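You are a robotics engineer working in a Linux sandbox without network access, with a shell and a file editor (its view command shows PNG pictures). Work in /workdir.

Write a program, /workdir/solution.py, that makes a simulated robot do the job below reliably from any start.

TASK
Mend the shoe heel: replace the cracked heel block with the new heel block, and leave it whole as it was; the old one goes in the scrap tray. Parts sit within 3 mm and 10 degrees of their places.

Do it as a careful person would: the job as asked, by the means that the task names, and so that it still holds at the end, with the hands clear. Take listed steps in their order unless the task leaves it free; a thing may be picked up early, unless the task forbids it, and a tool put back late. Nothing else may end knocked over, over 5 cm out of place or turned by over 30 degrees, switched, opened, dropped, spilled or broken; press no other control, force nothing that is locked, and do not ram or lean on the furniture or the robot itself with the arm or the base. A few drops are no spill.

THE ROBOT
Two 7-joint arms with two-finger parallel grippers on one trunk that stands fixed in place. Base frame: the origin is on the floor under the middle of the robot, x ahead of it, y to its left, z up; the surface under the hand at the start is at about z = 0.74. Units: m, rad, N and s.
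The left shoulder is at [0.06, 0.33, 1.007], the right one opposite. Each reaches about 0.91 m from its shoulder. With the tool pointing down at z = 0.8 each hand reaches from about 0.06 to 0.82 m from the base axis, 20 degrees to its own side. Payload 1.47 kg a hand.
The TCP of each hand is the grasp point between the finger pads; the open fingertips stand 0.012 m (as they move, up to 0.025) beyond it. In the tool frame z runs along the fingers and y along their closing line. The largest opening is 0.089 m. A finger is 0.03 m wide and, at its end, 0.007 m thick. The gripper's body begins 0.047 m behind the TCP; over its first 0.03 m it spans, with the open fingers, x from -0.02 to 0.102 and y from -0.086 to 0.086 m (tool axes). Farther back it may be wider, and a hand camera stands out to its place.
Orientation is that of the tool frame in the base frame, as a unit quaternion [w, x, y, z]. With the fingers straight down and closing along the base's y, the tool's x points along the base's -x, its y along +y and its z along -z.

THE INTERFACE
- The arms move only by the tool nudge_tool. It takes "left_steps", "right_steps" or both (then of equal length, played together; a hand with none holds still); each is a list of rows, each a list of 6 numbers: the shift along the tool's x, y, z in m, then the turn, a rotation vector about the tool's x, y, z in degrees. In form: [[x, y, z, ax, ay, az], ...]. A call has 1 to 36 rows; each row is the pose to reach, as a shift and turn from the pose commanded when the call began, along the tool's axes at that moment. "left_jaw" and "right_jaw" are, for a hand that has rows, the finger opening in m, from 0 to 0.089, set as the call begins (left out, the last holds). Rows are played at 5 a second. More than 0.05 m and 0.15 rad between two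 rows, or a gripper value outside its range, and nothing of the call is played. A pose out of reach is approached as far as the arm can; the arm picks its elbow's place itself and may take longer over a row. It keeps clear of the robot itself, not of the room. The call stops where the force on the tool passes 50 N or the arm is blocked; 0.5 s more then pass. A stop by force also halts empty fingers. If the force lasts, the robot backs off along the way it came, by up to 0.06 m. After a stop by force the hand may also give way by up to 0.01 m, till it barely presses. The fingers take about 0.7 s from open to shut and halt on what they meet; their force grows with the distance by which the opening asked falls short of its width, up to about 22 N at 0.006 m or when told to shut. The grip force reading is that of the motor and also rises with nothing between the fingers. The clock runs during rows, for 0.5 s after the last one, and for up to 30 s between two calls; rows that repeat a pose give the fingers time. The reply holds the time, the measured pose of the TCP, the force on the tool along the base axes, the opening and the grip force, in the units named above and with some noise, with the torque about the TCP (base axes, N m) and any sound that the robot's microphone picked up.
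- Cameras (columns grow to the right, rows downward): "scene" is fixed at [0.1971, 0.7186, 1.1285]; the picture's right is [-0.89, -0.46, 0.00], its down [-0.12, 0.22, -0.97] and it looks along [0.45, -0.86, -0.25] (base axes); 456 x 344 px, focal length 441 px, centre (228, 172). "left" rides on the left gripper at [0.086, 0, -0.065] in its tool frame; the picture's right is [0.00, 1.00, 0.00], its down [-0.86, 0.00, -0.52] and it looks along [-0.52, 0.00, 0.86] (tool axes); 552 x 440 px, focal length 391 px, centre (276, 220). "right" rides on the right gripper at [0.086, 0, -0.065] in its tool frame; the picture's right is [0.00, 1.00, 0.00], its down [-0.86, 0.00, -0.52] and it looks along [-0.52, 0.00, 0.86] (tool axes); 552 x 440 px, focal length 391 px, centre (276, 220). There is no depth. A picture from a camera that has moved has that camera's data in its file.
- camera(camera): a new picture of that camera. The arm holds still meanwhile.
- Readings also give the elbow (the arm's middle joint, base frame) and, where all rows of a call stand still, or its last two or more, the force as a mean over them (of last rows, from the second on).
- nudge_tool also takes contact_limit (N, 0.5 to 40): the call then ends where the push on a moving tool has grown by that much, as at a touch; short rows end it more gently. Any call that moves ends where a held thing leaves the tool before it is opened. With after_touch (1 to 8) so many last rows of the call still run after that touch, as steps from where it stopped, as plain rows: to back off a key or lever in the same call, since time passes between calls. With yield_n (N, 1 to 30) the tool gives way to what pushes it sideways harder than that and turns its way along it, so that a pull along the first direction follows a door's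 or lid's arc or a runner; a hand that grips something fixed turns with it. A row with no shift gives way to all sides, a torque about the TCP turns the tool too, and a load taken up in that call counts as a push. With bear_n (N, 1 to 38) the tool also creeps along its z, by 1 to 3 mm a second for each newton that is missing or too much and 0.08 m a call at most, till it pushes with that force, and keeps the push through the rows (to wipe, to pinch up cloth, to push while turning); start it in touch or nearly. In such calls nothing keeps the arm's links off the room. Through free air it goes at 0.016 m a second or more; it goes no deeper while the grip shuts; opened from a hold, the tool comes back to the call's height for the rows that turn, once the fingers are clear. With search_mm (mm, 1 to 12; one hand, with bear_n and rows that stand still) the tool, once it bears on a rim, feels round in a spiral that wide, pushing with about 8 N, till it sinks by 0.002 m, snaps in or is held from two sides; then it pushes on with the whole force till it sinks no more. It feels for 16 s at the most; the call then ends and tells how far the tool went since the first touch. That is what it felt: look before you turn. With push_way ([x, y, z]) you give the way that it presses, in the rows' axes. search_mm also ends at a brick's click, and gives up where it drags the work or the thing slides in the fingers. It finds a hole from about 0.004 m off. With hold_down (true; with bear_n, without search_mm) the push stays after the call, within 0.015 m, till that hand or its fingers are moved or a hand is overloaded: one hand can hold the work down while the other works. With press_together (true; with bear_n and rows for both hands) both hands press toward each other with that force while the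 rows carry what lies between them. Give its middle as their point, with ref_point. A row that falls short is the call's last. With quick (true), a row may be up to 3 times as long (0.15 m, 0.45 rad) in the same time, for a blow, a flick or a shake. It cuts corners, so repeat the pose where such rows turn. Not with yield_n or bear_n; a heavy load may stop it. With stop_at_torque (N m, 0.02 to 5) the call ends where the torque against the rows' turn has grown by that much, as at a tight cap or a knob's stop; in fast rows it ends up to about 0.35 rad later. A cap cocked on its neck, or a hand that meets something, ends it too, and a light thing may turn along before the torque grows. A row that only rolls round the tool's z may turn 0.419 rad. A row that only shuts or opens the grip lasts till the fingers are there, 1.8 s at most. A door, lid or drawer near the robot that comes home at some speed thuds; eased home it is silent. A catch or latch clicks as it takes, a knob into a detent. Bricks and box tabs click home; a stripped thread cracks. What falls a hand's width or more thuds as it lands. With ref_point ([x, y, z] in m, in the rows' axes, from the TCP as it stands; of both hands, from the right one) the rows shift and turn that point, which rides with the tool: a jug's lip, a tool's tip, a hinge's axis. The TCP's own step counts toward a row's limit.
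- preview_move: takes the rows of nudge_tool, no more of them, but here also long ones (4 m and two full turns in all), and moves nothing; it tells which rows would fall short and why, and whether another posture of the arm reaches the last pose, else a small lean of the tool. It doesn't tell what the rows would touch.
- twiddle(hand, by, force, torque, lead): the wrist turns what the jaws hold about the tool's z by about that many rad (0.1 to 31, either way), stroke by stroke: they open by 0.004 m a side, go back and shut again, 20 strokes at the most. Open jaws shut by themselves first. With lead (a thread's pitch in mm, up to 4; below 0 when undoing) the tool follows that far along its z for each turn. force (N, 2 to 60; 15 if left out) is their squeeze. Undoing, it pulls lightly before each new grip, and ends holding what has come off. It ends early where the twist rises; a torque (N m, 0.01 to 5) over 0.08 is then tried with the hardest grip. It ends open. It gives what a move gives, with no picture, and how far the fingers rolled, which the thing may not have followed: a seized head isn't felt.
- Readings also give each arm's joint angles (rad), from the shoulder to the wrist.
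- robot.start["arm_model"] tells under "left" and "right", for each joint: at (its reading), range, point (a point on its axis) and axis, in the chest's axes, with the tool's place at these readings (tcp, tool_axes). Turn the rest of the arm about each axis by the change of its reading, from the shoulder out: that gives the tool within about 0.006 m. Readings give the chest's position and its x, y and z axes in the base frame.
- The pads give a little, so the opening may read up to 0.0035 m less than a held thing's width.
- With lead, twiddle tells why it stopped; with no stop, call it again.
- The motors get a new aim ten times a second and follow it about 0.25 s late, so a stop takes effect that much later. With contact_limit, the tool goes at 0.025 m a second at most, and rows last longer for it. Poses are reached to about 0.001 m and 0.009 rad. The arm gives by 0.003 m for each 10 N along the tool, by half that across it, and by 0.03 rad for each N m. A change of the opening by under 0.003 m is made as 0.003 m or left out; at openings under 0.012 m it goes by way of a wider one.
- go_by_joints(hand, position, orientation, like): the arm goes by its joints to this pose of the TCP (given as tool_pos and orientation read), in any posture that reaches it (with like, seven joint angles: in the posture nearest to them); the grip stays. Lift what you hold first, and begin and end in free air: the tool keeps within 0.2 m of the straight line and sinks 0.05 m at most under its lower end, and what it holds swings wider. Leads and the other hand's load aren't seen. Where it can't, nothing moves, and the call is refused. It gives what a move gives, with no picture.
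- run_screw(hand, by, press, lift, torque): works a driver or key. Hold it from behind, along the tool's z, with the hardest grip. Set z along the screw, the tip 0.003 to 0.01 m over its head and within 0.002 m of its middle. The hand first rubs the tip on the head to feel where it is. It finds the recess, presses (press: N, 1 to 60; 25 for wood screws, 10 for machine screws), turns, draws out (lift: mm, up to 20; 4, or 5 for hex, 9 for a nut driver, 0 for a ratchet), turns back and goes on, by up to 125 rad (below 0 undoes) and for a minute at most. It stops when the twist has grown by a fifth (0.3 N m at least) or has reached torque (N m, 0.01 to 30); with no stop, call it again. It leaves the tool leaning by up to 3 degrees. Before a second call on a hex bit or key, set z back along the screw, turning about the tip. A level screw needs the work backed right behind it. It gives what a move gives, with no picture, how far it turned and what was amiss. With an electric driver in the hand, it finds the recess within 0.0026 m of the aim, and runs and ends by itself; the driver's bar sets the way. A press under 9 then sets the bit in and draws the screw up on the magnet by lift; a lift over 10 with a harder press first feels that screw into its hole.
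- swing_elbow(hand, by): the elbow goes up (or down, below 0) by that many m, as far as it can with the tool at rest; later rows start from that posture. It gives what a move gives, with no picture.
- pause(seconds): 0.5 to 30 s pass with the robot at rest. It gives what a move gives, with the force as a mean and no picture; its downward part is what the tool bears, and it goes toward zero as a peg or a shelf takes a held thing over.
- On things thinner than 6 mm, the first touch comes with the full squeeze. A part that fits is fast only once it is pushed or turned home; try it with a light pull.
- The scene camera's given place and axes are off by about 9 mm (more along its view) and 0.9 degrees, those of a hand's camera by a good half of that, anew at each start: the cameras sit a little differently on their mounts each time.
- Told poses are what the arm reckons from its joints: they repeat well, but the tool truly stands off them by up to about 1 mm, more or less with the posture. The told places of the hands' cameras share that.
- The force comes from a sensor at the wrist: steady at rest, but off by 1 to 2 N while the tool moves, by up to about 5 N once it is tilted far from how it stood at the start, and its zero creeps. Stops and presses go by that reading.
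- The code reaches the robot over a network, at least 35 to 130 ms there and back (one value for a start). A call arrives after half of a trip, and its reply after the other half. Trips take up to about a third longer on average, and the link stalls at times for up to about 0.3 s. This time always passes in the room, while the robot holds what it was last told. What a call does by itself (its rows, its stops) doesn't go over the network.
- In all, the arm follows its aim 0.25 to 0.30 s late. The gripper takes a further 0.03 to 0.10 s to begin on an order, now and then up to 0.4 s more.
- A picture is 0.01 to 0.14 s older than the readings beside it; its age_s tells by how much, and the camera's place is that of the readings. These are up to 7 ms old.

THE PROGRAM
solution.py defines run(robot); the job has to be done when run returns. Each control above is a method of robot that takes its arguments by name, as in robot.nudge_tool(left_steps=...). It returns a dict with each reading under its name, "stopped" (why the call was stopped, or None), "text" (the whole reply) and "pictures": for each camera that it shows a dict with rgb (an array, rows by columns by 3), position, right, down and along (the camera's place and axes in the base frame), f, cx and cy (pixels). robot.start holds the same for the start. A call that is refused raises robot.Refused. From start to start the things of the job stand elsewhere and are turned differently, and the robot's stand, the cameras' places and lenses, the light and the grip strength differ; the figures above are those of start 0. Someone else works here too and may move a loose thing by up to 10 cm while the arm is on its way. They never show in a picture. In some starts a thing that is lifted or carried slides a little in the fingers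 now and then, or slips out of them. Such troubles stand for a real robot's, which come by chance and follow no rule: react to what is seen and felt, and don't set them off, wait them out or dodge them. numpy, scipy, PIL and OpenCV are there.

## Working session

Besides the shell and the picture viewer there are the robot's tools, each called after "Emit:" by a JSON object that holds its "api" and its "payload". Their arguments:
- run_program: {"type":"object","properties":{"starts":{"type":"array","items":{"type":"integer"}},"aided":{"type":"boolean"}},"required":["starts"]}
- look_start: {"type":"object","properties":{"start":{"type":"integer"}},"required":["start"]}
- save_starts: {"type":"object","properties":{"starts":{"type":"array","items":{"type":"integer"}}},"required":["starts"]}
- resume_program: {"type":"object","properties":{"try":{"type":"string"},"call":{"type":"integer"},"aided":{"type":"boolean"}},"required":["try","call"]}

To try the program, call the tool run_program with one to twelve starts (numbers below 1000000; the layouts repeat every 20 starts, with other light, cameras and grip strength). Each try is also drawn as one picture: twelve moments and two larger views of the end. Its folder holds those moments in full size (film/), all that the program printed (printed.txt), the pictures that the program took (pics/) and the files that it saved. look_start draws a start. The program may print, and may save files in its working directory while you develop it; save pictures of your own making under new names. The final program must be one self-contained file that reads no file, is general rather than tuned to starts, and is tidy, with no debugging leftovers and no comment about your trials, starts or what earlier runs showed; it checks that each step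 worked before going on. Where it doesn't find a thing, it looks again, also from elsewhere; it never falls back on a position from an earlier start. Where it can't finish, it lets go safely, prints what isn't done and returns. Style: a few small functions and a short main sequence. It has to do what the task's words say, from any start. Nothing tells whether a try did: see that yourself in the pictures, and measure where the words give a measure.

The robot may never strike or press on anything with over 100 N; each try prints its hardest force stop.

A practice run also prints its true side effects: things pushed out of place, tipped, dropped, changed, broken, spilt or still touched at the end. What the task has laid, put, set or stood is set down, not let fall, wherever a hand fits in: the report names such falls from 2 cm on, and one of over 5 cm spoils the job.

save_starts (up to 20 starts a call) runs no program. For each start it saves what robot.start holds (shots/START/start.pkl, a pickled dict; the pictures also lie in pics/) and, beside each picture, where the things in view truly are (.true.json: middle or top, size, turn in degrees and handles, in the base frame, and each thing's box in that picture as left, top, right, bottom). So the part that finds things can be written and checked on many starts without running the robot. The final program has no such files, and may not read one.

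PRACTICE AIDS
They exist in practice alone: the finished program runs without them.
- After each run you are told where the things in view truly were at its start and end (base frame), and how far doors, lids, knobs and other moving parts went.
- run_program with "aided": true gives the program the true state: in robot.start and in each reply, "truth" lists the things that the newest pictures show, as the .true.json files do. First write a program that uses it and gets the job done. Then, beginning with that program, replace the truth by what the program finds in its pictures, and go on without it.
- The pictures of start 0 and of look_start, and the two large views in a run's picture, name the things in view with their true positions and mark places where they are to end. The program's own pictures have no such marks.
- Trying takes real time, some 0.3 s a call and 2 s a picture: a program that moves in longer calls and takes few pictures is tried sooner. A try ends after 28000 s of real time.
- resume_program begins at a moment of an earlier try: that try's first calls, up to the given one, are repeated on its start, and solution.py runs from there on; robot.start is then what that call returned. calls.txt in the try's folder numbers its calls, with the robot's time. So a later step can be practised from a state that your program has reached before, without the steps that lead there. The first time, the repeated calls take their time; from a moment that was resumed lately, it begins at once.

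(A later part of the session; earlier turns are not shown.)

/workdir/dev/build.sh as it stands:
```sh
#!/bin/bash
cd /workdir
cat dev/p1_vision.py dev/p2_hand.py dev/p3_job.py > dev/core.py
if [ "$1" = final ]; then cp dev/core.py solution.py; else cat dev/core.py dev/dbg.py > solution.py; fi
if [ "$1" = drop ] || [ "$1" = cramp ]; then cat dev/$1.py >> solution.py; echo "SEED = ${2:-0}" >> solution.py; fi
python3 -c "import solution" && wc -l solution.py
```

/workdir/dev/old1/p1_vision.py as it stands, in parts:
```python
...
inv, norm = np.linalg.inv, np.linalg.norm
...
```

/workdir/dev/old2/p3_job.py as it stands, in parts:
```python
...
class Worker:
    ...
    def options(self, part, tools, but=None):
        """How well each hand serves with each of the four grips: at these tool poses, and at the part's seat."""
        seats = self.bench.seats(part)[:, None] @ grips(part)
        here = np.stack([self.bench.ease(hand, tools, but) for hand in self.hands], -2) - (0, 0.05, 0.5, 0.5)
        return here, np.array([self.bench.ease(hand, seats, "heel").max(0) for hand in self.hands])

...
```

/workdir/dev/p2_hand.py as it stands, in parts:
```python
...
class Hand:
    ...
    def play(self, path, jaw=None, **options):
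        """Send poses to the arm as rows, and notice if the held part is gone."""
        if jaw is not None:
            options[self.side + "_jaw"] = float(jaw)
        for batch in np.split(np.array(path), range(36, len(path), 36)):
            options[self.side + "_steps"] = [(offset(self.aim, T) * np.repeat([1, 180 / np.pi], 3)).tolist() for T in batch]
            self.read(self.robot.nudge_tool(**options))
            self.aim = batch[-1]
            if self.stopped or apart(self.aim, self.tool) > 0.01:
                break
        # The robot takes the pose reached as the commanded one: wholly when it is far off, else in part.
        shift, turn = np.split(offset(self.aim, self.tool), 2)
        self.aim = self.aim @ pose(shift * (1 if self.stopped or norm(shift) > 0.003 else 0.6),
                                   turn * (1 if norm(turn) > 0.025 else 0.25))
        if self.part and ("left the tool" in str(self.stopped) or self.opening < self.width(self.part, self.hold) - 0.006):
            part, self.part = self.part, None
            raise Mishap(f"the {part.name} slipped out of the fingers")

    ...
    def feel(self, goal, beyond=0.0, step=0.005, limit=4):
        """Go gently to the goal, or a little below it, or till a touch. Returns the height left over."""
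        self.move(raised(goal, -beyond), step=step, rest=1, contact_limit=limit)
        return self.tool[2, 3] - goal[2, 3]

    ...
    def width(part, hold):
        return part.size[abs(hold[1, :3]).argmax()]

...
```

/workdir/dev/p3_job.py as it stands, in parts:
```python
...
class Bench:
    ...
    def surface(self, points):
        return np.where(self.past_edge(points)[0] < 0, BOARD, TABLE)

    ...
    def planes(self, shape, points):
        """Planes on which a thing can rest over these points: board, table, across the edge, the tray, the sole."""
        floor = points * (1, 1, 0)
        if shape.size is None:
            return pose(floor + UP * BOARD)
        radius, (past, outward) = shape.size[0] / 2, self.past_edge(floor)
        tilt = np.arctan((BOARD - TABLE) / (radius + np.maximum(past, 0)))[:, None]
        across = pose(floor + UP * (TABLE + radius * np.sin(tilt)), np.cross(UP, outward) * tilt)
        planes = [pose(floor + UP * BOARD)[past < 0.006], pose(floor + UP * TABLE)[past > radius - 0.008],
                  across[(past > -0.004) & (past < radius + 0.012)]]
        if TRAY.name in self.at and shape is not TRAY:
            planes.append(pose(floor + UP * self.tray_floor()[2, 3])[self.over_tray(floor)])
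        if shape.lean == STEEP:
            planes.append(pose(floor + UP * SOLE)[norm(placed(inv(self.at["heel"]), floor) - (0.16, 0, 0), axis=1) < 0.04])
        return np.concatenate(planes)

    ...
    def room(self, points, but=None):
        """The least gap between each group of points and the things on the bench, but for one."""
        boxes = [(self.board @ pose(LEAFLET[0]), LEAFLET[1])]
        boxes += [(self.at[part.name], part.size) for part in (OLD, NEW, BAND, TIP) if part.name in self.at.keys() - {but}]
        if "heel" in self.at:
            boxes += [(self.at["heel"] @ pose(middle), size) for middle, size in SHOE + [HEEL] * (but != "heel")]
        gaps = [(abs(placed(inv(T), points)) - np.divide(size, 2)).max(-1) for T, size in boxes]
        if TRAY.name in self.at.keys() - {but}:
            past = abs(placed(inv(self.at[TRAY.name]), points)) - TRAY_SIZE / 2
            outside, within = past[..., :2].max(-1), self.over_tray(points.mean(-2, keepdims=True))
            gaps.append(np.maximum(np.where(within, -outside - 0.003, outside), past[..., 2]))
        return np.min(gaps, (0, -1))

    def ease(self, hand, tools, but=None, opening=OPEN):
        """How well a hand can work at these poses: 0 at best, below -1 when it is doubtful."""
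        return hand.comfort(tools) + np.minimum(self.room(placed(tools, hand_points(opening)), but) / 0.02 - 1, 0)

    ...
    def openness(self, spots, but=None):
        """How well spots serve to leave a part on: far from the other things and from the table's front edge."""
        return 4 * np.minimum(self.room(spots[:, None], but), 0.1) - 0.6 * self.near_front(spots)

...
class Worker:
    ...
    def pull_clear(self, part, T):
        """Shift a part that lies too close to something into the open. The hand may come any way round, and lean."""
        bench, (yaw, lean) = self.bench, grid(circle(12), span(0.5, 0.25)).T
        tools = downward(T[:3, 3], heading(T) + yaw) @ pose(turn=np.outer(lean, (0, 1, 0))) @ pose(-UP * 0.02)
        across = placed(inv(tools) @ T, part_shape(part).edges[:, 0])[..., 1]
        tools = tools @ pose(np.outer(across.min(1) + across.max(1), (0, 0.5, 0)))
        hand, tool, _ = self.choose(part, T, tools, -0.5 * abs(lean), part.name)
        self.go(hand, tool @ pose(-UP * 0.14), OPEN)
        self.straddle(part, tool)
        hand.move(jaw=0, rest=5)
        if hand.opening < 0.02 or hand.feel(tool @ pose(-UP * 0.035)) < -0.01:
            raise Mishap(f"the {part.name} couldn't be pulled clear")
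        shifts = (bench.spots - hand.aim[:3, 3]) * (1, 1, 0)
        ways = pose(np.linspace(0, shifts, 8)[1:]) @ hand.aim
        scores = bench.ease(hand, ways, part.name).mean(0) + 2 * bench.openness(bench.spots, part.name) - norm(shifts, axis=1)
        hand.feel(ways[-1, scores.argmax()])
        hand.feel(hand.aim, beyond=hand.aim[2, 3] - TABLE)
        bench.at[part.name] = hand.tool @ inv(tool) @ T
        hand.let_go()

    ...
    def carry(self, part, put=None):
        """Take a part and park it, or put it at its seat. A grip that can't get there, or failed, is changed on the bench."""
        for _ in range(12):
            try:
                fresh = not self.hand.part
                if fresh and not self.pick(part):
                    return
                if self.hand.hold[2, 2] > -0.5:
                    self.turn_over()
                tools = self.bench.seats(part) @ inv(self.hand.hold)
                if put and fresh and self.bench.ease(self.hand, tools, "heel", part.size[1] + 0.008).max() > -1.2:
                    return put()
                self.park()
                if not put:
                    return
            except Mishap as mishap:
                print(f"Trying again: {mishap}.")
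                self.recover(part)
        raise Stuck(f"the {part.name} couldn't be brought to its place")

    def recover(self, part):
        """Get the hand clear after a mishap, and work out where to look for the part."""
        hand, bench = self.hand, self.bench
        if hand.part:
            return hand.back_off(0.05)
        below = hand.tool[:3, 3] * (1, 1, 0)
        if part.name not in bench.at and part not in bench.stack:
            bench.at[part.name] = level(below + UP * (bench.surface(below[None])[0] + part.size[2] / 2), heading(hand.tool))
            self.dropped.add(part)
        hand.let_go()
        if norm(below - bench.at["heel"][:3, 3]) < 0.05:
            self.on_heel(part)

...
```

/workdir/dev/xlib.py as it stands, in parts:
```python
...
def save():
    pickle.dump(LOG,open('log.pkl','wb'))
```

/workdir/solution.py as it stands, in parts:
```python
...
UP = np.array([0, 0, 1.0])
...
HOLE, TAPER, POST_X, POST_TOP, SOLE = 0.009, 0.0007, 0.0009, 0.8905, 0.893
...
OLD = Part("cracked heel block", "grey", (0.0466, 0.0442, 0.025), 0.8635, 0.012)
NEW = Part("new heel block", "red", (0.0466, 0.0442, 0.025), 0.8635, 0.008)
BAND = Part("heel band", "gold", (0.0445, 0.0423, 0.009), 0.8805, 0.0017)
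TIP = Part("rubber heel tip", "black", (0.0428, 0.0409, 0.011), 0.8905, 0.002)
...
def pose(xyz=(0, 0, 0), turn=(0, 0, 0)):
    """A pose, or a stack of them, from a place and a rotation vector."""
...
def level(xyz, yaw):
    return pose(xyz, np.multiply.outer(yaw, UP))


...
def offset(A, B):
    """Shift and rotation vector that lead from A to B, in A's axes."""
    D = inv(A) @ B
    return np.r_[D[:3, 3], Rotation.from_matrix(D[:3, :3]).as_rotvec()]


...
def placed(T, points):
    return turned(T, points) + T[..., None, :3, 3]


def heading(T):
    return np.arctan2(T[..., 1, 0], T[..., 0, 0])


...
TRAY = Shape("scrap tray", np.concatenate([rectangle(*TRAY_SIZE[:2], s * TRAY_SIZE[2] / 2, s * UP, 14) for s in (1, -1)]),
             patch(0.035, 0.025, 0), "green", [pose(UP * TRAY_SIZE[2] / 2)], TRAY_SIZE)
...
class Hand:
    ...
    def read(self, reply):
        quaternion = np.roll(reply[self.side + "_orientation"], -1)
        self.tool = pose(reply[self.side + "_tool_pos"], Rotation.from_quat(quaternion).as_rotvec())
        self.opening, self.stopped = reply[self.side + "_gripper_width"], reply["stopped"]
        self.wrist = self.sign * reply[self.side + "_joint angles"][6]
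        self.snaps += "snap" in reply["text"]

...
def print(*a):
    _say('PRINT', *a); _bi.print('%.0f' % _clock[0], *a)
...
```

```bash
cd /workdir && for s in 70 71 72; do echo == $s; awk '/>> mount/{n++} n>=3' runs/024_start$s/log.txt | cut -c1-260 | tail -32; done
```

```text
== 70
 208.1 c121 >> mount
 212.0 c122     l 16  [0.6193, 0.1103, 0.9508] F [0.1, 0.4, -0.1] w 0.0396 j7 -64 E [0.2841, 0.3731, 1.1982]  
 212.0 c122 LOOK #35 left (0.6193 0.1103 0.9508) y-109.1 t0.3
 212.0 c123   hold rubber heel tip q 0.63 at [-2.6  0.  21.8] change [-0.6 -0.  -0.8] [0.1 0.8 0.1] bias [ 0.4  0.4 -0. ] 
 212.0 c123   match heel gold 35 q 0.86 moved 0.4 (0.6073 0.0838 -0.0000) y-109.3 t0.2  0.1s
 213.6 c124     l 4  [0.6094, 0.0824, 0.929] F [0.3, 0.2, -0.2] w 0.0411 j7 -61 E [0.29, 0.365, 1.1929]  
 215.0 c125     l 4  [0.6094, 0.0829, 0.9226] F [0.1, 0.4, -0.2] w 0.0411 j7 -61 E [0.2912, 0.3659, 1.192]  
 215.0 c125 >> feel (0.6092 0.0825 0.9123) y-109.4 t1.0
 217.2 c126     l 8 {'contact_limit': 7} [0.61, 0.0831, 0.913] F [-1.8, 2.2, 4.6] w 0.0411 j7 -60 E [0.2941, 0.3691, 1.186]  
 217.2 c126 << left 0.7 mm
 218.4 c127     l 3 {'bear_n': 2} [0.61, 0.0831, 0.9132] F [-0.7, 1.3, 2.7] w 0.0411 j7 -60 E [0.2941, 0.3691, 1.186]  
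 219.9 c128     l 4 {'left_jaw': 0.0481} [0.6101, 0.0831, 0.9121] F [0.0, 0.3, 0.1] w 0.0485 j7 -60 E [0.2941, 0.3691, 1.186]  
 221.5 c129     l 5  [0.6101, 0.0835, 0.9627] F [0.1, 0.2, 0.1] w 0.0485 j7 -63 E [0.2861, 0.361, 1.199]  
 221.5 c129 >> on_heel rubber heel tip
 222.7 c130     l 3 {'left_jaw': 0.06} [0.6072, 0.0836, 0.9704] F [0.0, 0.4, 0.2] w 0.0597 j7 -62 E [0.282, 0.359, 1.203]  
 222.7 c130 LOOK #36 left (0.6072 0.0836 0.9704) y-109.2 t0.1
 222.7 c131   match heel gold 36 q 0.23 moved 0.7 (0.6080 0.0836 0.0001) y-109.4 t0.2  0.0s
 222.7 c131   match heel black 36 q 0.53 moved 0.5 (0.6076 0.0838 0.0004) y-109.7 t0.2  0.1s
 222.7 c131 >> press_home
 224.5 c132     l 5 {'left_jaw': 0.01} [0.6093, 0.0835, 0.9356] F [0.0, 0.3, -0.1] w 0.0092 j7 -61 E [0.2871, 0.363, 1.1959]  
 224.5 c132 >> feel (0.6097 0.0839 0.9208) y-109.3 t0.0
 226.4 c133     l 7 {'contact_limit': 4} [0.6092, 0.0831, 0.9228] F [0.3, 0.6, 1.1] w 0.0092 j7 -60 E [0.291, 0.3661, 1.1909] stopped in row 7 (left hand): the force on the tool changed by as much as was asked; the c 
 226.4 c133 << left 2.0 mm
 230.0 c134     l 15 {'bear_n': 32} [0.6098, 0.0826, 0.9214] F [-7.8, 7.4, 31.0] w 0.0104 j7 -60 E [0.2922, 0.366, 1.1901]  ['heard: snap']
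 231.6 c135     l 5  [0.6089, 0.083, 0.9507] F [0.1, 0.2, -0.2] w 0.0092 j7 -62 E [0.2849, 0.3612, 1.1991]  
 231.6 c135 PRINT The heel is mended.
 233.0 c136     l 4  [0.6086, 0.0832, 1.0202] F [0.1, 0.3, 0.1] w 0.0092 j7 -65 E [0.2761, 0.344, 1.211]  
 235.5 c137    J l [0.2996, 0.4199, 1.1299] E [-0.0841, 0.279, 1.2621] [-0.342, -0.717, -0.01, 2.18, -0.005, 1.676, -1.55] [-0.36 -0.6   0.    2.1   0.    1.7  -1.56]  
 236.8 c138     r 3  [0.3002, -0.4204, 1.1301] F [0.0, -0.1, 0.0] w 0.0517 j7 -88 E [-0.0841, -0.2829, 1.2629]  
 237.6 c139    J r [0.3002, -0.4204, 1.1301] E [-0.0841, -0.2829, 1.2629] [-0.326, -0.712, -0.021, 2.175, -0.01, 1.679, -1.541] [-0.36 -0.6   0.    2.1   0.    1.7  -1.56]  
== 71
 215.0 c124 >> mount
 217.7 c125     l 10  [0.6495, 0.1572, 0.952] F [0.0, -0.2, -0.8] w 0.04 j7 -92 E [0.2241, 0.1929, 1.2137]  
 217.7 c125 LOOK #35 left (0.6495 0.1572 0.9520) y-91.6 t0.4
 217.7 c126   hold rubber heel tip q 0.64 at [-4.6 -0.1 22.6] change [-1.7  0.1 -1.7] [-0.   1.3  0. ] bias [ 0.2  0.3 -0. ] 
 217.7 c126   match heel gold 35 q 0.78 moved 0.8 (0.6486 0.1298 -0.0011) y-91.6 t0.0  0.2s
 219.4 c127     l 4  [0.6484, 0.1258, 0.9293] F [0.1, -0.2, -0.5] w 0.0412 j7 -91 E [0.2251, 0.1822, 1.2062]  
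 220.8 c128     l 4  [0.6484, 0.1258, 0.9226] F [0.1, 0.3, -0.6] w 0.0412 j7 -91 E [0.2259, 0.181, 1.2041]  
 220.8 c128 >> feel (0.6483 0.1259 0.9121) y-91.6 t1.4
 223.0 c129     l 8 {'contact_limit': 7} [0.6486, 0.1275, 0.9117] F [0.2, 2.1, 2.8] w 0.0412 j7 -91 E [0.2272, 0.1811, 1.2042]  
 223.0 c129 << left -0.4 mm
 224.2 c130     l 3 {'bear_n': 2} [0.6487, 0.1274, 0.9117] F [0.4, 2.2, 2.1] w 0.0412 j7 -91 E [0.2272, 0.1811, 1.2042]  
 225.8 c131     l 4 {'left_jaw': 0.0482} [0.6486, 0.126, 0.9109] F [0.4, -0.2, -0.1] w 0.0484 j7 -91 E [0.228, 0.1821, 1.2019]  
 227.4 c132     l 5  [0.6476, 0.1277, 0.9607] F [-0.3, -0.3, -0.4] w 0.0484 j7 -89 E [0.226, 0.1899, 1.2111]  
 227.4 c132 >> on_heel rubber heel tip
 228.6 c133     l 3 {'left_jaw': 0.06} [0.6484, 0.1298, 0.9694] F [0.2, -0.1, -0.6] w 0.0596 j7 -89 E [0.225, 0.1891, 1.2111]  
 228.6 c133 LOOK #36 left (0.6484 0.1298 0.9694) y-91.5 t0.2
 228.6 c134   match heel gold 36 q 0.20 moved 1.3 (0.6481 0.1304 -0.0011) y-90.4 t0.0  0.1s
 228.6 c134   match heel black 36 q 0.68 moved 1.0 (0.6490 0.1301 -0.0002) y-92.7 t0.0  0.1s
 228.6 c134 >> press_home
 230.5 c135     l 5 {'left_jaw': 0.01} [0.6485, 0.1287, 0.9346] F [0.0, 0.1, -0.2] w 0.0104 j7 -90 E [0.2251, 0.1811, 1.205]  
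 230.5 c135 >> feel (0.6485 0.1290 0.9197) y-91.5 t0.0
 232.5 c136     l 7 {'contact_limit': 4} [0.6494, 0.1288, 0.9212] F [-0.1, -0.1, 0.6] w 0.0104 j7 -90 E [0.226, 0.1781, 1.202] stopped in row 7 (left hand): the force on the tool changed by as much as was asked; the c 
 232.5 c136 << left 1.5 mm
 236.1 c137     l 15 {'bear_n': 32} [0.6503, 0.1292, 0.9199] F [-12.2, 1.9, 32.8] w 0.0112 j7 -91 E [0.2261, 0.177, 1.2012]  ['heard: snap']
 237.2 c138     l 5  [0.6489, 0.1289, 0.9388] F [0.4, -0.4, -0.2] w 0.0092 j7 -90 E [0.2239, 0.1789, 1.2049] stopped in row 3 (left hand): the held thing left the tool; the commanded pose is now the  
 237.2 c138 PRINT The heel is mended.
 238.9 c139     l 5  [0.6485, 0.1289, 1.0201] F [0.3, -0.1, -0.3] w 0.0092 j7 -88 E [0.229, 0.1941, 1.2101]  
 242.2 c140    J l [0.2996, 0.4202, 1.13] E [-0.084, 0.2811, 1.2629] [-0.335, -0.712, -0.014, 2.175, -0.009, 1.681, -1.543] [-0.36 -0.6   0.    2.1   0.    1.7  -1.56]  
 243.4 c141     r 3  [0.2997, -0.42, 1.1304] F [-0.5, 0.3, 0.8] w 0.0517 j7 -88 E [-0.0853, -0.282, 1.263]  
 244.2 c142    J r [0.2997, -0.42, 1.1304] E [-0.0853, -0.282, 1.263] [-0.325, -0.716, -0.021, 2.178, -0.012, 1.677, -1.539] [-0.36 -0.6   0.    2.1   0.    1.7  -1.56]  
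== 72
 181.4 c108 >> mount
 185.5 c109     l 17  [0.488, 0.0687, 0.9514] F [-0.1, 0.6, -1.0] w 0.0396 j7 -36 E [0.1419, 0.2992, 1.291]  
 185.5 c109 LOOK #31 left (0.4880 0.0687 0.9514) y-70.8 t0.2
 185.5 c110   hold rubber heel tip q 0.65 at [-3.1 -0.1 21. ] change [-1.1  0.1 -1.2] [-0.   1.2 -0.1] bias [ 0.3  0.7 -0. ] 
 185.5 c110   match heel gold 31 q 0.83 moved 0.5 (0.4992 0.0415 -0.0004) y-70.5 t0.2  0.1s
 187.1 c111     l 4  [0.497, 0.0395, 0.9288] F [0.1, 0.6, -0.7] w 0.0412 j7 -31 E [0.171, 0.296, 1.2809]  
 188.5 c112     l 4  [0.4969, 0.0397, 0.9216] F [-0.1, 0.3, -0.7] w 0.0412 j7 -30 E [0.1731, 0.296, 1.2799]  
 188.5 c112 >> feel (0.4971 0.0394 0.9112) y-70.4 t1.1
 190.6 c113     l 8 {'contact_limit': 7} [0.4968, 0.0408, 0.9124] F [-0.6, 0.7, 0.9] w 0.0412 j7 -30 E [0.176, 0.2961, 1.279] stopped in row 8 (left hand): the force on the tool changed by as much as was asked; the c 
 190.6 c113 << left 1.2 mm
 191.8 c114     l 3 {'bear_n': 2} [0.4968, 0.0408, 0.9123] F [-0.4, 0.4, 2.1] w 0.0412 j7 -30 E [0.176, 0.2961, 1.279]  
 193.4 c115     l 4 {'left_jaw': 0.0482} [0.4968, 0.041, 0.9113] F [-0.3, 0.3, -0.3] w 0.0483 j7 -30 E [0.176, 0.2961, 1.279]  
 195.0 c116     l 5  [0.4964, 0.0414, 0.9614] F [-0.2, 0.3, -0.4] w 0.0483 j7 -32 E [0.1599, 0.297, 1.2851]  
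 195.0 c116 >> on_heel rubber heel tip
 196.2 c117     l 3 {'left_jaw': 0.06} [0.4997, 0.0421, 0.9696] F [-0.2, 0.4, -0.5] w 0.0596 j7 -32 E [0.1638, 0.2961, 1.284]  
 196.2 c117 LOOK #32 left (0.4997 0.0421 0.9696) y-70.3 t0.1
 196.2 c118   match heel gold 32 q 0.20 moved 1.1 (0.5001 0.0422 -0.0003) y-71.9 t0.2  0.1s
 196.2 c118   match heel black 32 q 0.61 moved 2.6 (0.4968 0.0422 0.0005) y-70.5 t0.0  0.1s
 196.2 c118 >> press_home
 198.1 c119     l 5 {'left_jaw': 0.01} [0.4961, 0.041, 0.9357] F [-0.1, 0.0, 0.0] w 0.0092 j7 -31 E [0.1721, 0.2951, 1.281]  
 198.1 c119 >> feel (0.4965 0.0412 0.9204) y-70.3 t0.0
 200.0 c120     l 7 {'contact_limit': 4} [0.4968, 0.041, 0.9229] F [-0.7, 0.6, 0.6] w 0.0092 j7 -30 E [0.1762, 0.2949, 1.2789] stopped in row 7 (left hand): the force on the tool changed by as much as was asked; the c ['heard: snap']
 200.0 c120 << left 2.5 mm
 203.6 c121     l 15 {'bear_n': 32} [0.4975, 0.0406, 0.9226] F [-11.1, 8.9, 30.6] w 0.0099 j7 -30 E [0.177, 0.295, 1.278]  
 205.2 c122     l 5  [0.4965, 0.0407, 0.9538] F [-0.3, 0.3, -0.3] w 0.0092 j7 -31 E [0.1669, 0.2951, 1.2831]  
 205.2 c122 PRINT The heel is mended.
 206.6 c123     l 4  [0.4968, 0.0407, 1.0203] F [-0.2, 0.1, -0.4] w 0.0092 j7 -32 E [0.1559, 0.295, 1.2871]  
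 208.4 c124    J l [0.2996, 0.4203, 1.13] E [-0.085, 0.282, 1.2622] [-0.326, -0.717, -0.021, 2.18, -0.01, 1.676, -1.546] [-0.36 -0.6   0.    2.1   0.    1.7  -1.56]  
 209.6 c125     r 3  [0.3, -0.4202, 1.1298] F [0.3, 0.1, -0.1] w 0.0596 j7 -88 E [-0.0841, -0.282, 1.2632]  
 210.4 c126    J r [0.3001, -0.4202, 1.1298] E [-0.0841, -0.282, 1.2632] [-0.325, -0.712, -0.017, 2.175, -0.014, 1.679, -1.541] [-0.36 -0.6   0.    2.1   0.    1.7  -1.56]  
```

```bash
cd /workdir && dev/build.sh final && awk 'length>122{print FILENAME": "FNR": "length}' solution.py; python3 -m pyflakes solution.py 2>&1 | head; python3 - <<'E'
import ast,re
src=open('/workdir/solution.py').read()
t=ast.parse(src)
names=set()
for n in ast.walk(t):
    if isinstance(n,(ast.FunctionDef,ast.ClassDef)): names.add(n.name)
for n in t.body:
    if isinstance(n,ast.Assign):
        for x in ast.walk(n.targets[0]):
            if isinstance(x,ast.Name): names.add(x.id)
print([n for n in names if len(re.findall(r'\b'+n+r'\b',src))<2])
print(sorted([(n.end_lineno-n.lineno+1,n.name) for n in ast.walk(t) if isinstance(n,ast.FunctionDef)])[-8:])
E
grep -n "open(\|print(\|import" solution.py
```

```text
1045 solution.py
solution.py: 442: 124
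solution.py: 451: 123
solution.py: 595: 123
solution.py: 604: 123
solution.py: 828: 126
solution.py: 989: 126
solution.py: 1015: 124
python3.13: No module named pyflakes
['run']
[(19, 'go'), (19, 'pull_clear'), (19, 'scrap'), (20, 'match'), (21, 'fit'), (24, 'turn_over'), (26, 'mount'), (33, 'pick')]
5:from collections import namedtuple
6:from contextlib import suppress
7:from itertools import chain
9:import cv2
10:import numpy as np
11:from numpy.linalg import inv, norm
12:from scipy.ndimage import maximum_filter1d
13:from scipy.spatial.transform import Rotation
1004:                print(f"Trying again: {mishap}.")
1042:        print("The heel is mended.")
1044:        print(f"Stopped: {reason}. Not done: {', '.join(step[0] for step in steps)}.")
```

```bash
cd /workdir && python3 - <<'E'
import re
def sub(path, a, b):
    s=open(path).read(); assert s.count(a)==1,(path,a); open(path,'w').write(s.replace(a,b))
sub('dev/p2_hand.py','''            options[self.side + "_steps"] = [(offset(self.aim, T) * np.repeat([1, 180 / np.pi], 3)).tolist() for T in batch]
''','''            rows = np.array([offset(self.aim, T) for T in batch])
            options[self.side + "_steps"] = np.c_[rows[:, :3], np.degrees(rows[:, 3:])].tolist()
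''')
sub('dev/p2_hand.py','''        if self.part and ("left the tool" in str(self.stopped) or self.opening < self.width(self.part, self.hold) - 0.006):
''','''        lost = "left the tool" in str(self.stopped)
        if self.part and (lost or self.opening < self.width(self.part, self.hold) - 0.006):
''')
sub('dev/p3_job.py','''            planes.append(pose(floor + UP * SOLE)[norm(placed(inv(self.at["heel"]), floor) - (0.16, 0, 0), axis=1) < 0.04])
''','''            over_sole = norm(placed(inv(self.at["heel"]), floor) - (0.16, 0, 0), axis=1) < 0.04
            planes.append(pose(floor + UP * SOLE)[over_sole])
''')
sub('dev/p3_job.py','''        boxes += [(self.at[part.name], part.size) for part in (OLD, NEW, BAND, TIP) if part.name in self.at.keys() - {but}]
''','''        others = self.at.keys() - {but}
        boxes += [(self.at[part.name], part.size) for part in (OLD, NEW, BAND, TIP) if part.name in others]
''')
sub('dev/p3_job.py','''        if TRAY.name in self.at.keys() - {but}:
''','''        if TRAY.name in others:
''')
sub('dev/p3_job.py','''        scores = bench.ease(hand, ways, part.name).mean(0) + 2 * bench.openness(bench.spots, part.name) - norm(shifts, axis=1)
        hand.feel(ways[-1, scores.argmax()])
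''','''        scores = bench.ease(hand, ways, part.name).mean(0) + 2 * bench.openness(bench.spots, part.name)
        hand.feel(ways[-1, np.argmax(scores - norm(shifts, axis=1))])
''')
sub('dev/p3_job.py','''        """Take a part and park it, or put it at its seat. A grip that can't get there, or failed, is changed on the bench."""
''','''        """Take a part and park it, or put it at its seat. A grip that doesn't serve is changed on the bench."""
''')
sub('dev/p3_job.py','''            bench.at[part.name] = level(below + UP * (bench.surface(below[None])[0] + part.size[2] / 2), heading(hand.tool))
''','''            height = bench.surface(below[None])[0] + part.size[2] / 2
            bench.at[part.name] = level(below + UP * height, heading(hand.tool))
''')
E
dev/build.sh final && awk 'length>122{print FILENAME": "FNR": "length}' solution.py; cp solution.py dev/final_v2.py; tail -20 solution.py
```

```text
1050 solution.py
                    self.park()
        for hand in sorted(self.hands, key=lambda hand: hand is not self.hand):
            with suppress(*errors):
                self.go(hand, hand.home)


def run(robot):
    worker, errors = Worker(robot), (Stuck, Mishap, robot.Refused)
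    steps = [("taking off the tip", TIP, None), ("taking off the band", BAND, None),
             ("scrapping the cracked block", OLD, worker.scrap), ("fitting the new block", NEW, worker.mount),
             ("putting back the band", BAND, worker.mount), ("pressing on the tip", TIP, worker.mount)]
    try:
        worker.survey()
        while steps:
            worker.carry(*steps[0][1:])
            steps.pop(0)
        print("The heel is mended.")
    except errors as reason:
        print(f"Stopped: {reason}. Not done: {', '.join(step[0] for step in steps)}.")
    worker.withdraw(*errors)
```

Emit:
{"api": "run_program", "payload": {"starts": [110,111,112,113,114,115,116,117,118,119]}}

```text
start 110: the program ran to its end; ended at 255 s after 148 calls; force stops 0; side effects: none; picture: runs/025_start110/film.png
truly, at the start (base frame, m): upturned shoe middle [0.583, 0.005, 0.823], turned -108.0 degrees; heel lift middle [0.61, 0.085, 0.847], turned -108.0 degrees; new heel block middle [0.536, -0.229, 0.764], turned 17.0 degrees; heel band middle [0.61, 0.085, 0.88], turned -108.0 degrees; rubber heel tip middle [0.61, 0.085, 0.891], turned -108.0 degrees; cracked heel block middle [0.61, 0.085, 0.863], turned -108.0 degrees; scrap tray top [0.61, 0.252, 0.756], turned -94.0 degrees; scrap tray middle [0.61, 0.252, 0.764], turned -94.0 degrees; heel work board middle [0.614, 0.051, 0.746], turned -94.0 degrees
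truly, at the end (base frame, m): upturned shoe middle [0.584, 0.005, 0.823], turned -108.0 degrees; heel lift middle [0.611, 0.085, 0.847], turned -109.0 degrees; new heel block middle [0.611, 0.085, 0.863], turned -108.0 degrees; heel band middle [0.61, 0.085, 0.88], turned -109.0 degrees; rubber heel tip middle [0.61, 0.085, 0.891], turned -108.0 degrees; cracked heel block middle [0.61, 0.251, 0.768], turned -4.0 degrees; scrap tray top [0.61, 0.252, 0.756], turned -94.0 degrees
Trying again: the heel band slipped out of the fingers.
The heel is mended.

start 111: the program ran to its end; ended at 233 s after 138 calls; force stops 0; side effects: none; picture: runs/025_start111/film.png
truly, at the start (base frame, m): upturned shoe middle [0.646, 0.046, 0.823], turned -92.0 degrees; heel lift middle [0.649, 0.13, 0.847], turned -92.0 degrees; new heel block middle [0.622, -0.216, 0.76], turned 30.0 degrees; heel band middle [0.649, 0.13, 0.88], turned -92.0 degrees; rubber heel tip middle [0.649, 0.13, 0.891], turned -92.0 degrees; cracked heel block middle [0.649, 0.13, 0.863], turned -92.0 degrees; scrap tray top [0.515, -0.006, 0.755], turned -77.0 degrees; scrap tray middle [0.513, -0.006, 0.764], turned -77.0 degrees; heel work board middle [0.634, 0.108, 0.746], turned -88.0 degrees
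truly, at the end (base frame, m): upturned shoe middle [0.646, 0.046, 0.823], turned -92.0 degrees; heel lift middle [0.649, 0.13, 0.847], turned -92.0 degrees; new heel block middle [0.649, 0.13, 0.863], turned -92.0 degrees; heel band middle [0.649, 0.13, 0.88], turned -92.0 degrees; rubber heel tip middle [0.649, 0.13, 0.891], turned -92.0 degrees; cracked heel block middle [0.503, -0.009, 0.766], turned 14.0 degrees; scrap tray top [0.514, -0.006, 0.755], turned -77.0 degrees
The heel is mended.

start 112: the program ran to its end; ended at 215 s after 122 calls; force stops 0; side effects: none; picture: runs/025_start112/film.png
truly, at the start (base frame, m): upturned shoe middle [0.522, -0.037, 0.823], turned -72.0 degrees; heel lift middle [0.496, 0.043, 0.847], turned -72.0 degrees; new heel block middle [0.432, -0.278, 0.758], turned 45.0 degrees; heel band middle [0.496, 0.043, 0.88], turned -72.0 degrees; rubber heel tip middle [0.496, 0.043, 0.891], turned -72.0 degrees; cracked heel block middle [0.496, 0.043, 0.863], turned -72.0 degrees; scrap tray top [0.5, 0.26, 0.756], turned -90.0 degrees; scrap tray middle [0.5, 0.26, 0.764], turned -90.0 degrees; heel work board middle [0.52, 0.06, 0.746], turned -90.0 degrees
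truly, at the end (base frame, m): upturned shoe middle [0.522, -0.037, 0.823], turned -72.0 degrees; heel lift middle [0.496, 0.043, 0.847], turned -72.0 degrees; new heel block middle [0.496, 0.043, 0.863], turned -72.0 degrees; heel band middle [0.496, 0.043, 0.88], turned -72.0 degrees; rubber heel tip middle [0.496, 0.043, 0.891], turned -72.0 degrees; cracked heel block middle [0.502, 0.26, 0.768], turned 0.0 degrees; scrap tray top [0.5, 0.26, 0.756], turned -90.0 degrees
The heel is mended.

start 113: the program ran to its end; ended at 258 s after 139 calls; force stops 0; side effects: none; picture: runs/025_start113/film.png
truly, at the start (base frame, m): upturned shoe middle [0.546, -0.044, 0.823], turned -78.0 degrees; heel lift middle [0.529, 0.039, 0.847], turned -78.0 degrees; new heel block middle [0.447, -0.265, 0.76], turned 168.0 degrees; heel band middle [0.529, 0.039, 0.88], turned -78.0 degrees; rubber heel tip middle [0.529, 0.039, 0.891], turned -78.0 degrees; cracked heel block middle [0.529, 0.039, 0.863], turned -78.0 degrees; scrap tray top [0.506, 0.257, 0.756], turned -92.0 degrees; heel work board middle [0.52, 0.057, 0.746], turned -92.0 degrees; scrap tray middle [0.506, 0.257, 0.764], turned -92.0 degrees
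truly, at the end (base frame, m): upturned shoe middle [0.546, -0.044, 0.823], turned -78.0 degrees; heel lift middle [0.529, 0.039, 0.847], turned -78.0 degrees; new heel block middle [0.528, 0.039, 0.863], turned -78.0 degrees; heel band middle [0.529, 0.039, 0.88], turned -79.0 degrees; rubber heel tip middle [0.529, 0.039, 0.891], turned -79.0 degrees; cracked heel block middle [0.506, 0.257, 0.768], turned -2.0 degrees; scrap tray top [0.506, 0.257, 0.756], turned -92.0 degrees
Trying again: the new heel block slipped out of the fingers.
The heel is mended.

start 114: the program ran to its end; ended at 239 s after 135 calls; force stops 0; side effects: none; picture: runs/025_start114/film.png
truly, at the start (base frame, m): upturned shoe middle [0.521, -0.073, 0.823], turned -59.0 degrees; heel lift middle [0.478, 0.0, 0.847], turned -59.0 degrees; new heel block middle [0.484, -0.37, 0.759], turned 102.0 degrees; heel band middle [0.478, 0.0, 0.88], turned -59.0 degrees; rubber heel tip middle [0.478, 0.0, 0.891], turned -59.0 degrees; cracked heel block middle [0.478, 0.0, 0.863], turned -59.0 degrees; scrap tray top [0.461, 0.161, 0.756], turned -86.0 degrees; heel work board middle [0.494, -0.037, 0.746], turned -86.0 degrees; scrap tray middle [0.461, 0.161, 0.764], turned -86.0 degrees
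truly, at the end (base frame, m): upturned shoe middle [0.521, -0.073, 0.823], turned -59.0 degrees; heel lift middle [0.478, -0.001, 0.847], turned -59.0 degrees; new heel block middle [0.478, 0.0, 0.863], turned -59.0 degrees; heel band middle [0.478, -0.001, 0.88], turned -59.0 degrees; rubber heel tip middle [0.478, -0.001, 0.891], turned -59.0 degrees; cracked heel block middle [0.462, 0.161, 0.768], turned 4.0 degrees; scrap tray top [0.461, 0.161, 0.756], turned -86.0 degrees
Trying again: the new heel block slipped out of the fingers.
The heel is mended.

start 115: the program ran to its end; ended at 174 s after 83 calls; force stops 0; side effects: none; picture: runs/025_start115/film.png
truly, at the start (base frame, m): upturned shoe middle [0.566, 0.044, 0.823], turned -110.0 degrees; heel lift middle [0.595, 0.124, 0.847], turned -110.0 degrees; new heel block middle [0.533, -0.182, 0.759], turned 103.0 degrees; heel band middle [0.595, 0.124, 0.88], turned -110.0 degrees; rubber heel tip middle [0.595, 0.124, 0.891], turned -110.0 degrees; cracked heel block middle [0.595, 0.124, 0.863], turned -110.0 degrees; scrap tray top [0.534, 0.347, 0.756], turned -86.0 degrees; scrap tray middle [0.534, 0.347, 0.764], turned -86.0 degrees; heel work board middle [0.569, 0.149, 0.746], turned -86.0 degrees
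truly, at the end (base frame, m): upturned shoe middle [0.566, 0.044, 0.823], turned -110.0 degrees; heel lift middle [0.595, 0.124, 0.847], turned -110.0 degrees; new heel block middle [0.533, -0.182, 0.759], turned 103.0 degrees; heel band middle [0.414, 0.326, 0.762], turned -157.0 degrees; rubber heel tip middle [0.492, 0.205, 0.757], turned -109.0 degrees; cracked heel block middle [0.594, 0.124, 0.863], turned -110.0 degrees; scrap tray top [0.534, 0.347, 0.756], turned -86.0 degrees; scrap tray middle [0.534, 0.347, 0.764], turned -86.0 degrees
Trying again: the heel band slipped out of the fingers.
Stopped: the heel band isn't to be seen. Not done: taking off the band, scrapping the cracked block, fitting the new block, putting back the band, pressing on the tip.

start 116: the program ran to its end; ended at 217 s after 122 calls; force stops 0; side effects: none; picture: runs/025_start116/film.png
truly, at the start (base frame, m): upturned shoe middle [0.692, -0.052, 0.823], turned -50.0 degrees; heel lift middle [0.637, 0.012, 0.847], turned -50.0 degrees; new heel block middle [0.583, -0.23, 0.764], turned 82.0 degrees; heel band middle [0.637, 0.012, 0.88], turned -50.0 degrees; rubber heel tip middle [0.637, 0.012, 0.891], turned -50.0 degrees; cracked heel block middle [0.637, 0.012, 0.863], turned -50.0 degrees; scrap tray top [0.652, 0.243, 0.756], turned -88.0 degrees; scrap tray middle [0.652, 0.243, 0.764], turned -88.0 degrees
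truly, at the end (base frame, m): upturned shoe middle [0.692, -0.052, 0.823], turned -50.0 degrees; heel lift middle [0.637, 0.012, 0.847], turned -50.0 degrees; new heel block middle [0.638, 0.011, 0.863], turned -50.0 degrees; heel band middle [0.638, 0.011, 0.88], turned -50.0 degrees; rubber heel tip middle [0.638, 0.012, 0.891], turned -50.0 degrees; cracked heel block middle [0.655, 0.242, 0.768], turned 2.0 degrees; scrap tray top [0.652, 0.243, 0.756], turned -88.0 degrees
The heel is mended.

start 117: the program ran to its end; ended at 360 s after 190 calls; force stops 0; side effects: none; picture: runs/025_start117/film.png
truly, at the start (base frame, m): upturned shoe middle [0.632, -0.099, 0.823], turned -96.0 degrees; heel lift middle [0.641, -0.015, 0.847], turned -96.0 degrees; new heel block middle [0.517, -0.344, 0.764], turned 90.0 degrees; heel band middle [0.641, -0.015, 0.88], turned -96.0 degrees; rubber heel tip middle [0.641, -0.015, 0.891], turned -96.0 degrees; cracked heel block middle [0.641, -0.015, 0.863], turned -96.0 degrees; scrap tray top [0.494, 0.002, 0.756], turned -95.0 degrees; scrap tray middle [0.494, 0.002, 0.764], turned -95.0 degrees; heel work board middle [0.6, -0.053, 0.746], turned -88.0 degrees
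truly, at the end (base frame, m): upturned shoe middle [0.632, -0.099, 0.823], turned -96.0 degrees; heel lift middle [0.641, -0.015, 0.847], turned -96.0 degrees; new heel block middle [0.642, -0.015, 0.863], turned -96.0 degrees; heel band middle [0.641, -0.015, 0.88], turned -96.0 degrees; rubber heel tip middle [0.641, -0.015, 0.891], turned -96.0 degrees; cracked heel block middle [0.492, 0.002, 0.768], turned 175.0 degrees; scrap tray top [0.494, 0.002, 0.756], turned -95.0 degrees
Trying again: the rubber heel tip slipped out of the fingers.
Trying again: the fingers didn't get down round the rubber heel tip.
Trying again: the rubber heel tip slipped out of the fingers.
Trying again: the heel band has moved.
The heel is mended.

start 118: the program ran to its end; ended at 241 s after 135 calls; force stops 0; side effects: none; picture: runs/025_start118/film.png
truly, at the start (base frame, m): upturned shoe middle [0.648, 0.093, 0.823], turned -83.0 degrees; heel lift middle [0.638, 0.177, 0.847], turned -83.0 degrees; new heel block middle [0.646, -0.248, 0.761], turned 18.0 degrees; heel band middle [0.638, 0.176, 0.88], turned -83.0 degrees; rubber heel tip middle [0.638, 0.176, 0.891], turned -83.0 degrees; cracked heel block middle [0.638, 0.177, 0.863], turned -83.0 degrees; scrap tray top [0.57, 0.268, 0.756], turned -84.0 degrees; scrap tray middle [0.57, 0.268, 0.764], turned -84.0 degrees; heel work board middle [0.611, 0.071, 0.746], turned -84.0 degrees
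truly, at the end (base frame, m): upturned shoe middle [0.648, 0.093, 0.823], turned -83.0 degrees; heel lift middle [0.638, 0.176, 0.847], turned -83.0 degrees; new heel block middle [0.638, 0.176, 0.863], turned -83.0 degrees; heel band middle [0.638, 0.176, 0.88], turned -84.0 degrees; rubber heel tip middle [0.638, 0.176, 0.891], turned -84.0 degrees; cracked heel block middle [0.569, 0.267, 0.768], turned 6.0 degrees; scrap tray top [0.57, 0.268, 0.756], turned -84.0 degrees
The heel is mended.

start 119: the program ran to its end; ended at 218 s after 123 calls; force stops 0; side effects: none; picture: runs/025_start119/film.png
truly, at the start (base frame, m): upturned shoe middle [0.536, 0.048, 0.823], turned -75.0 degrees; heel lift middle [0.515, 0.129, 0.847], turned -75.0 degrees; new heel block middle [0.423, -0.203, 0.761], turned -97.0 degrees; heel band middle [0.515, 0.129, 0.88], turned -75.0 degrees; rubber heel tip middle [0.515, 0.129, 0.891], turned -75.0 degrees; cracked heel block middle [0.515, 0.129, 0.863], turned -75.0 degrees; scrap tray top [0.503, 0.32, 0.756], turned -89.0 degrees; scrap tray middle [0.503, 0.32, 0.764], turned -89.0 degrees; heel work board middle [0.527, 0.121, 0.746], turned -89.0 degrees
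truly, at the end (base frame, m): upturned shoe middle [0.536, 0.048, 0.823], turned -75.0 degrees; heel lift middle [0.515, 0.129, 0.847], turned -75.0 degrees; new heel block middle [0.515, 0.129, 0.863], turned -75.0 degrees; heel band middle [0.515, 0.129, 0.88], turned -76.0 degrees; rubber heel tip middle [0.515, 0.129, 0.891], turned -75.0 degrees; cracked heel block middle [0.503, 0.319, 0.768], turned 2.0 degrees; scrap tray top [0.503, 0.32, 0.756], turned -89.0 degrees; scrap tray middle [0.503, 0.32, 0.764], turned -89.0 degrees
The heel is mended.
```

View /workdir/runs/025_start115/film.png

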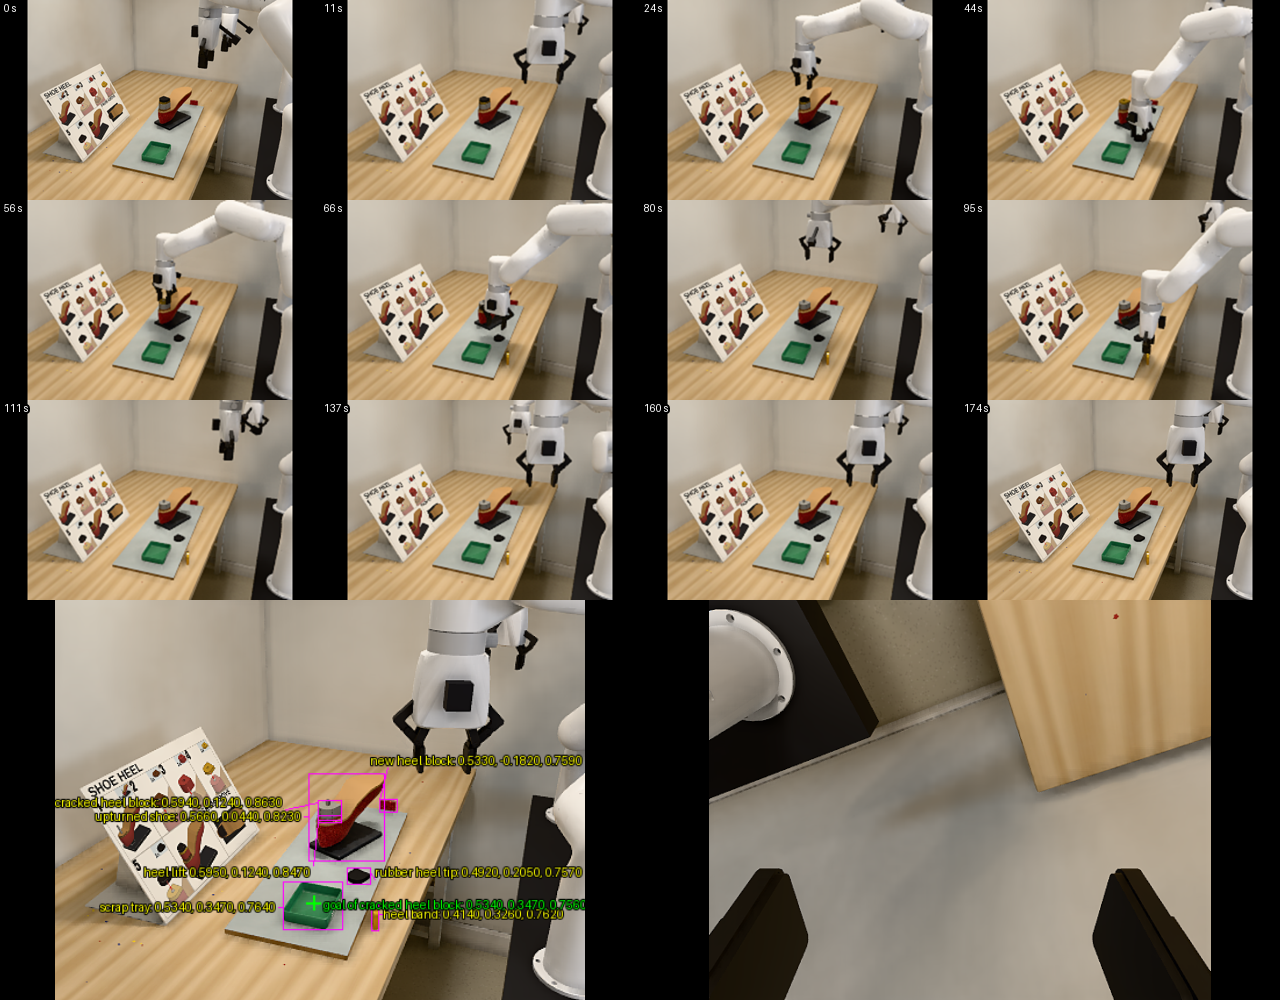

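```bash
cd /workdir && ls runs/025_start115 runs/025_start115/pics | head -80; cut -c1-200 runs/025_start115/calls.txt | sed -n 25,90p
```

```text
runs/025_start115:
calls.txt
film
film.png
pics
printed.txt
solution.py

runs/025_start115/pics:
000_left.json
000_left.png
000_right.json
000_right.png
000_scene.json
000_scene.png
006_right.json
006_right.png
012_left.json
012_left.png
016_left.json
016_left.png
019_left.json
019_left.png
022_left.json
022_left.png
025_left.json
025_left.png
029_left.json
029_left.png
036_left.json
036_left.png
040_left.json
040_left.png
043_left.json
043_left.png
051_left.json
051_left.png
053_left.json
053_left.png
056_left.json
056_left.png
059_left.json
059_left.png
062_left.json
062_left.png
064_left.json
064_left.png
067_left.json
067_left.png
070_left.json
070_left.png
074_left.json
074_left.png
076_left.json
076_left.png
080_left.json
080_left.png
083_left.json
083_left.png
088_right.json
088_right.png
093_left.json
093_left.png
098_right.json
098_right.png
101_right.json
101_right.png
25 42.3 s nudge_tool
26 43.9 s nudge_tool
27 45.6 s nudge_tool
28 48.7 s nudge_tool
29 48.8 s camera
30 50.3 s nudge_tool
31 53.5 s nudge_tool
32 53.6 s camera
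33 55.7 s nudge_tool
34 55.8 s camera
35 58.3 s nudge_tool
36 61.2 s nudge_tool
37 63.0 s nudge_tool
38 64.7 s nudge_tool
39 66.4 s nudge_tool
40 66.5 s camera
41 68.8 s nudge_tool
42 69.0 s camera
43 74.4 s nudge_tool
44 74.5 s camera
45 79.9 s nudge_tool
46 80.0 s camera
47 85.8 s nudge_tool
48 85.9 s camera
49 90.0 s nudge_tool
50 90.1 s camera
51 95.4 s nudge_tool
52 95.5 s camera
53 101.7 s nudge_tool
54 101.8 s camera
55 106.9 s nudge_tool
56 111.4 s go_by_joints
57 111.5 s camera
58 116.8 s nudge_tool
59 116.9 s camera
60 119.0 s nudge_tool
61 121.5 s go_by_joints
62 121.7 s camera
63 126.0 s nudge_tool
64 126.1 s camera
65 128.5 s nudge_tool
66 131.0 s go_by_joints
67 136.7 s nudge_tool
68 136.8 s camera
69 138.8 s nudge_tool
70 143.7 s go_by_joints
71 151.1 s nudge_tool
72 151.3 s camera
73 155.3 s nudge_tool
74 159.9 s go_by_joints
75 163.8 s nudge_tool
76 163.9 s camera
77 165.8 s nudge_tool
78 168.1 s go_by_joints
79 168.2 s camera
80 170.0 s nudge_tool
81 171.7 s go_by_joints
82 173.0 s nudge_tool
83 173.9 s go_by_joints
```

```bash
cd /workdir && python3 - <<'E'
from PIL import Image, ImageDraw
import glob
fs=sorted(glob.glob('runs/025_start115/pics/*.png'))
fs=[f for f in fs if 51<=int(f.split('/')[-1][:3])<=83]
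W,H=414,330
im=Image.new('RGB',(W*4,H*3))
for i,f in enumerate(fs[:12]):
    p=Image.open(f).resize((W,H)); ImageDraw.Draw(p).text((3,3),f.split('/')[-1],fill='blue'); im.paste(p,(i%4*W,i//4*H))
im.save('pics/m.png')
E
cat runs/025_start115/pics/067_left.json; cat dev/drop.py
```

```text
{"position": [0.4974, 0.3341, 0.8895], "right": [0.0752, -0.9972, -0.0042], "down": [-0.8545, -0.0666, 0.5152], "along": [-0.514, -0.0351, -0.8571], "f": 390.6, "cx": 276.0, "cy": 220.0, "age_s": 0.033}

# ---- stress test: let the held part go at a random point of a carry
import zlib as _z
_DROPS = {}
_travel = Hand.travel
def _drop_travel(self, *goals, jaw=None):
    if not _DROPS:
        rng = np.random.default_rng(_z.crc32(self.robot.start['pictures']['scene']['rgb'].tobytes()) + SEED)
        _DROPS.update(rng=rng, n=0, at=set(rng.choice(8, 2, replace=False).tolist()))
    if self.part and len(goals) > 3:
        _DROPS['n'] += 1
        if _DROPS['n'] - 1 in _DROPS['at']:
            k = int(_DROPS['rng'].integers(1, len(goals)))
            part = self.part
            self.move(*goals[:k], rest=0)
            self.part = None
            _bi.print('DROP', part.name, self.tool[:3, 3].round(3)); _say('DROP', part.name)
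            self.move(*goals[k:k + 2], jaw=0.07, rest=2)
            self.move(jaw=0.0, rest=4)
            raise Mishap(f"the {part.name} slipped out of the fingers")
    return _travel(self, *goals, jaw=jaw)
Hand.travel = _drop_travel
```

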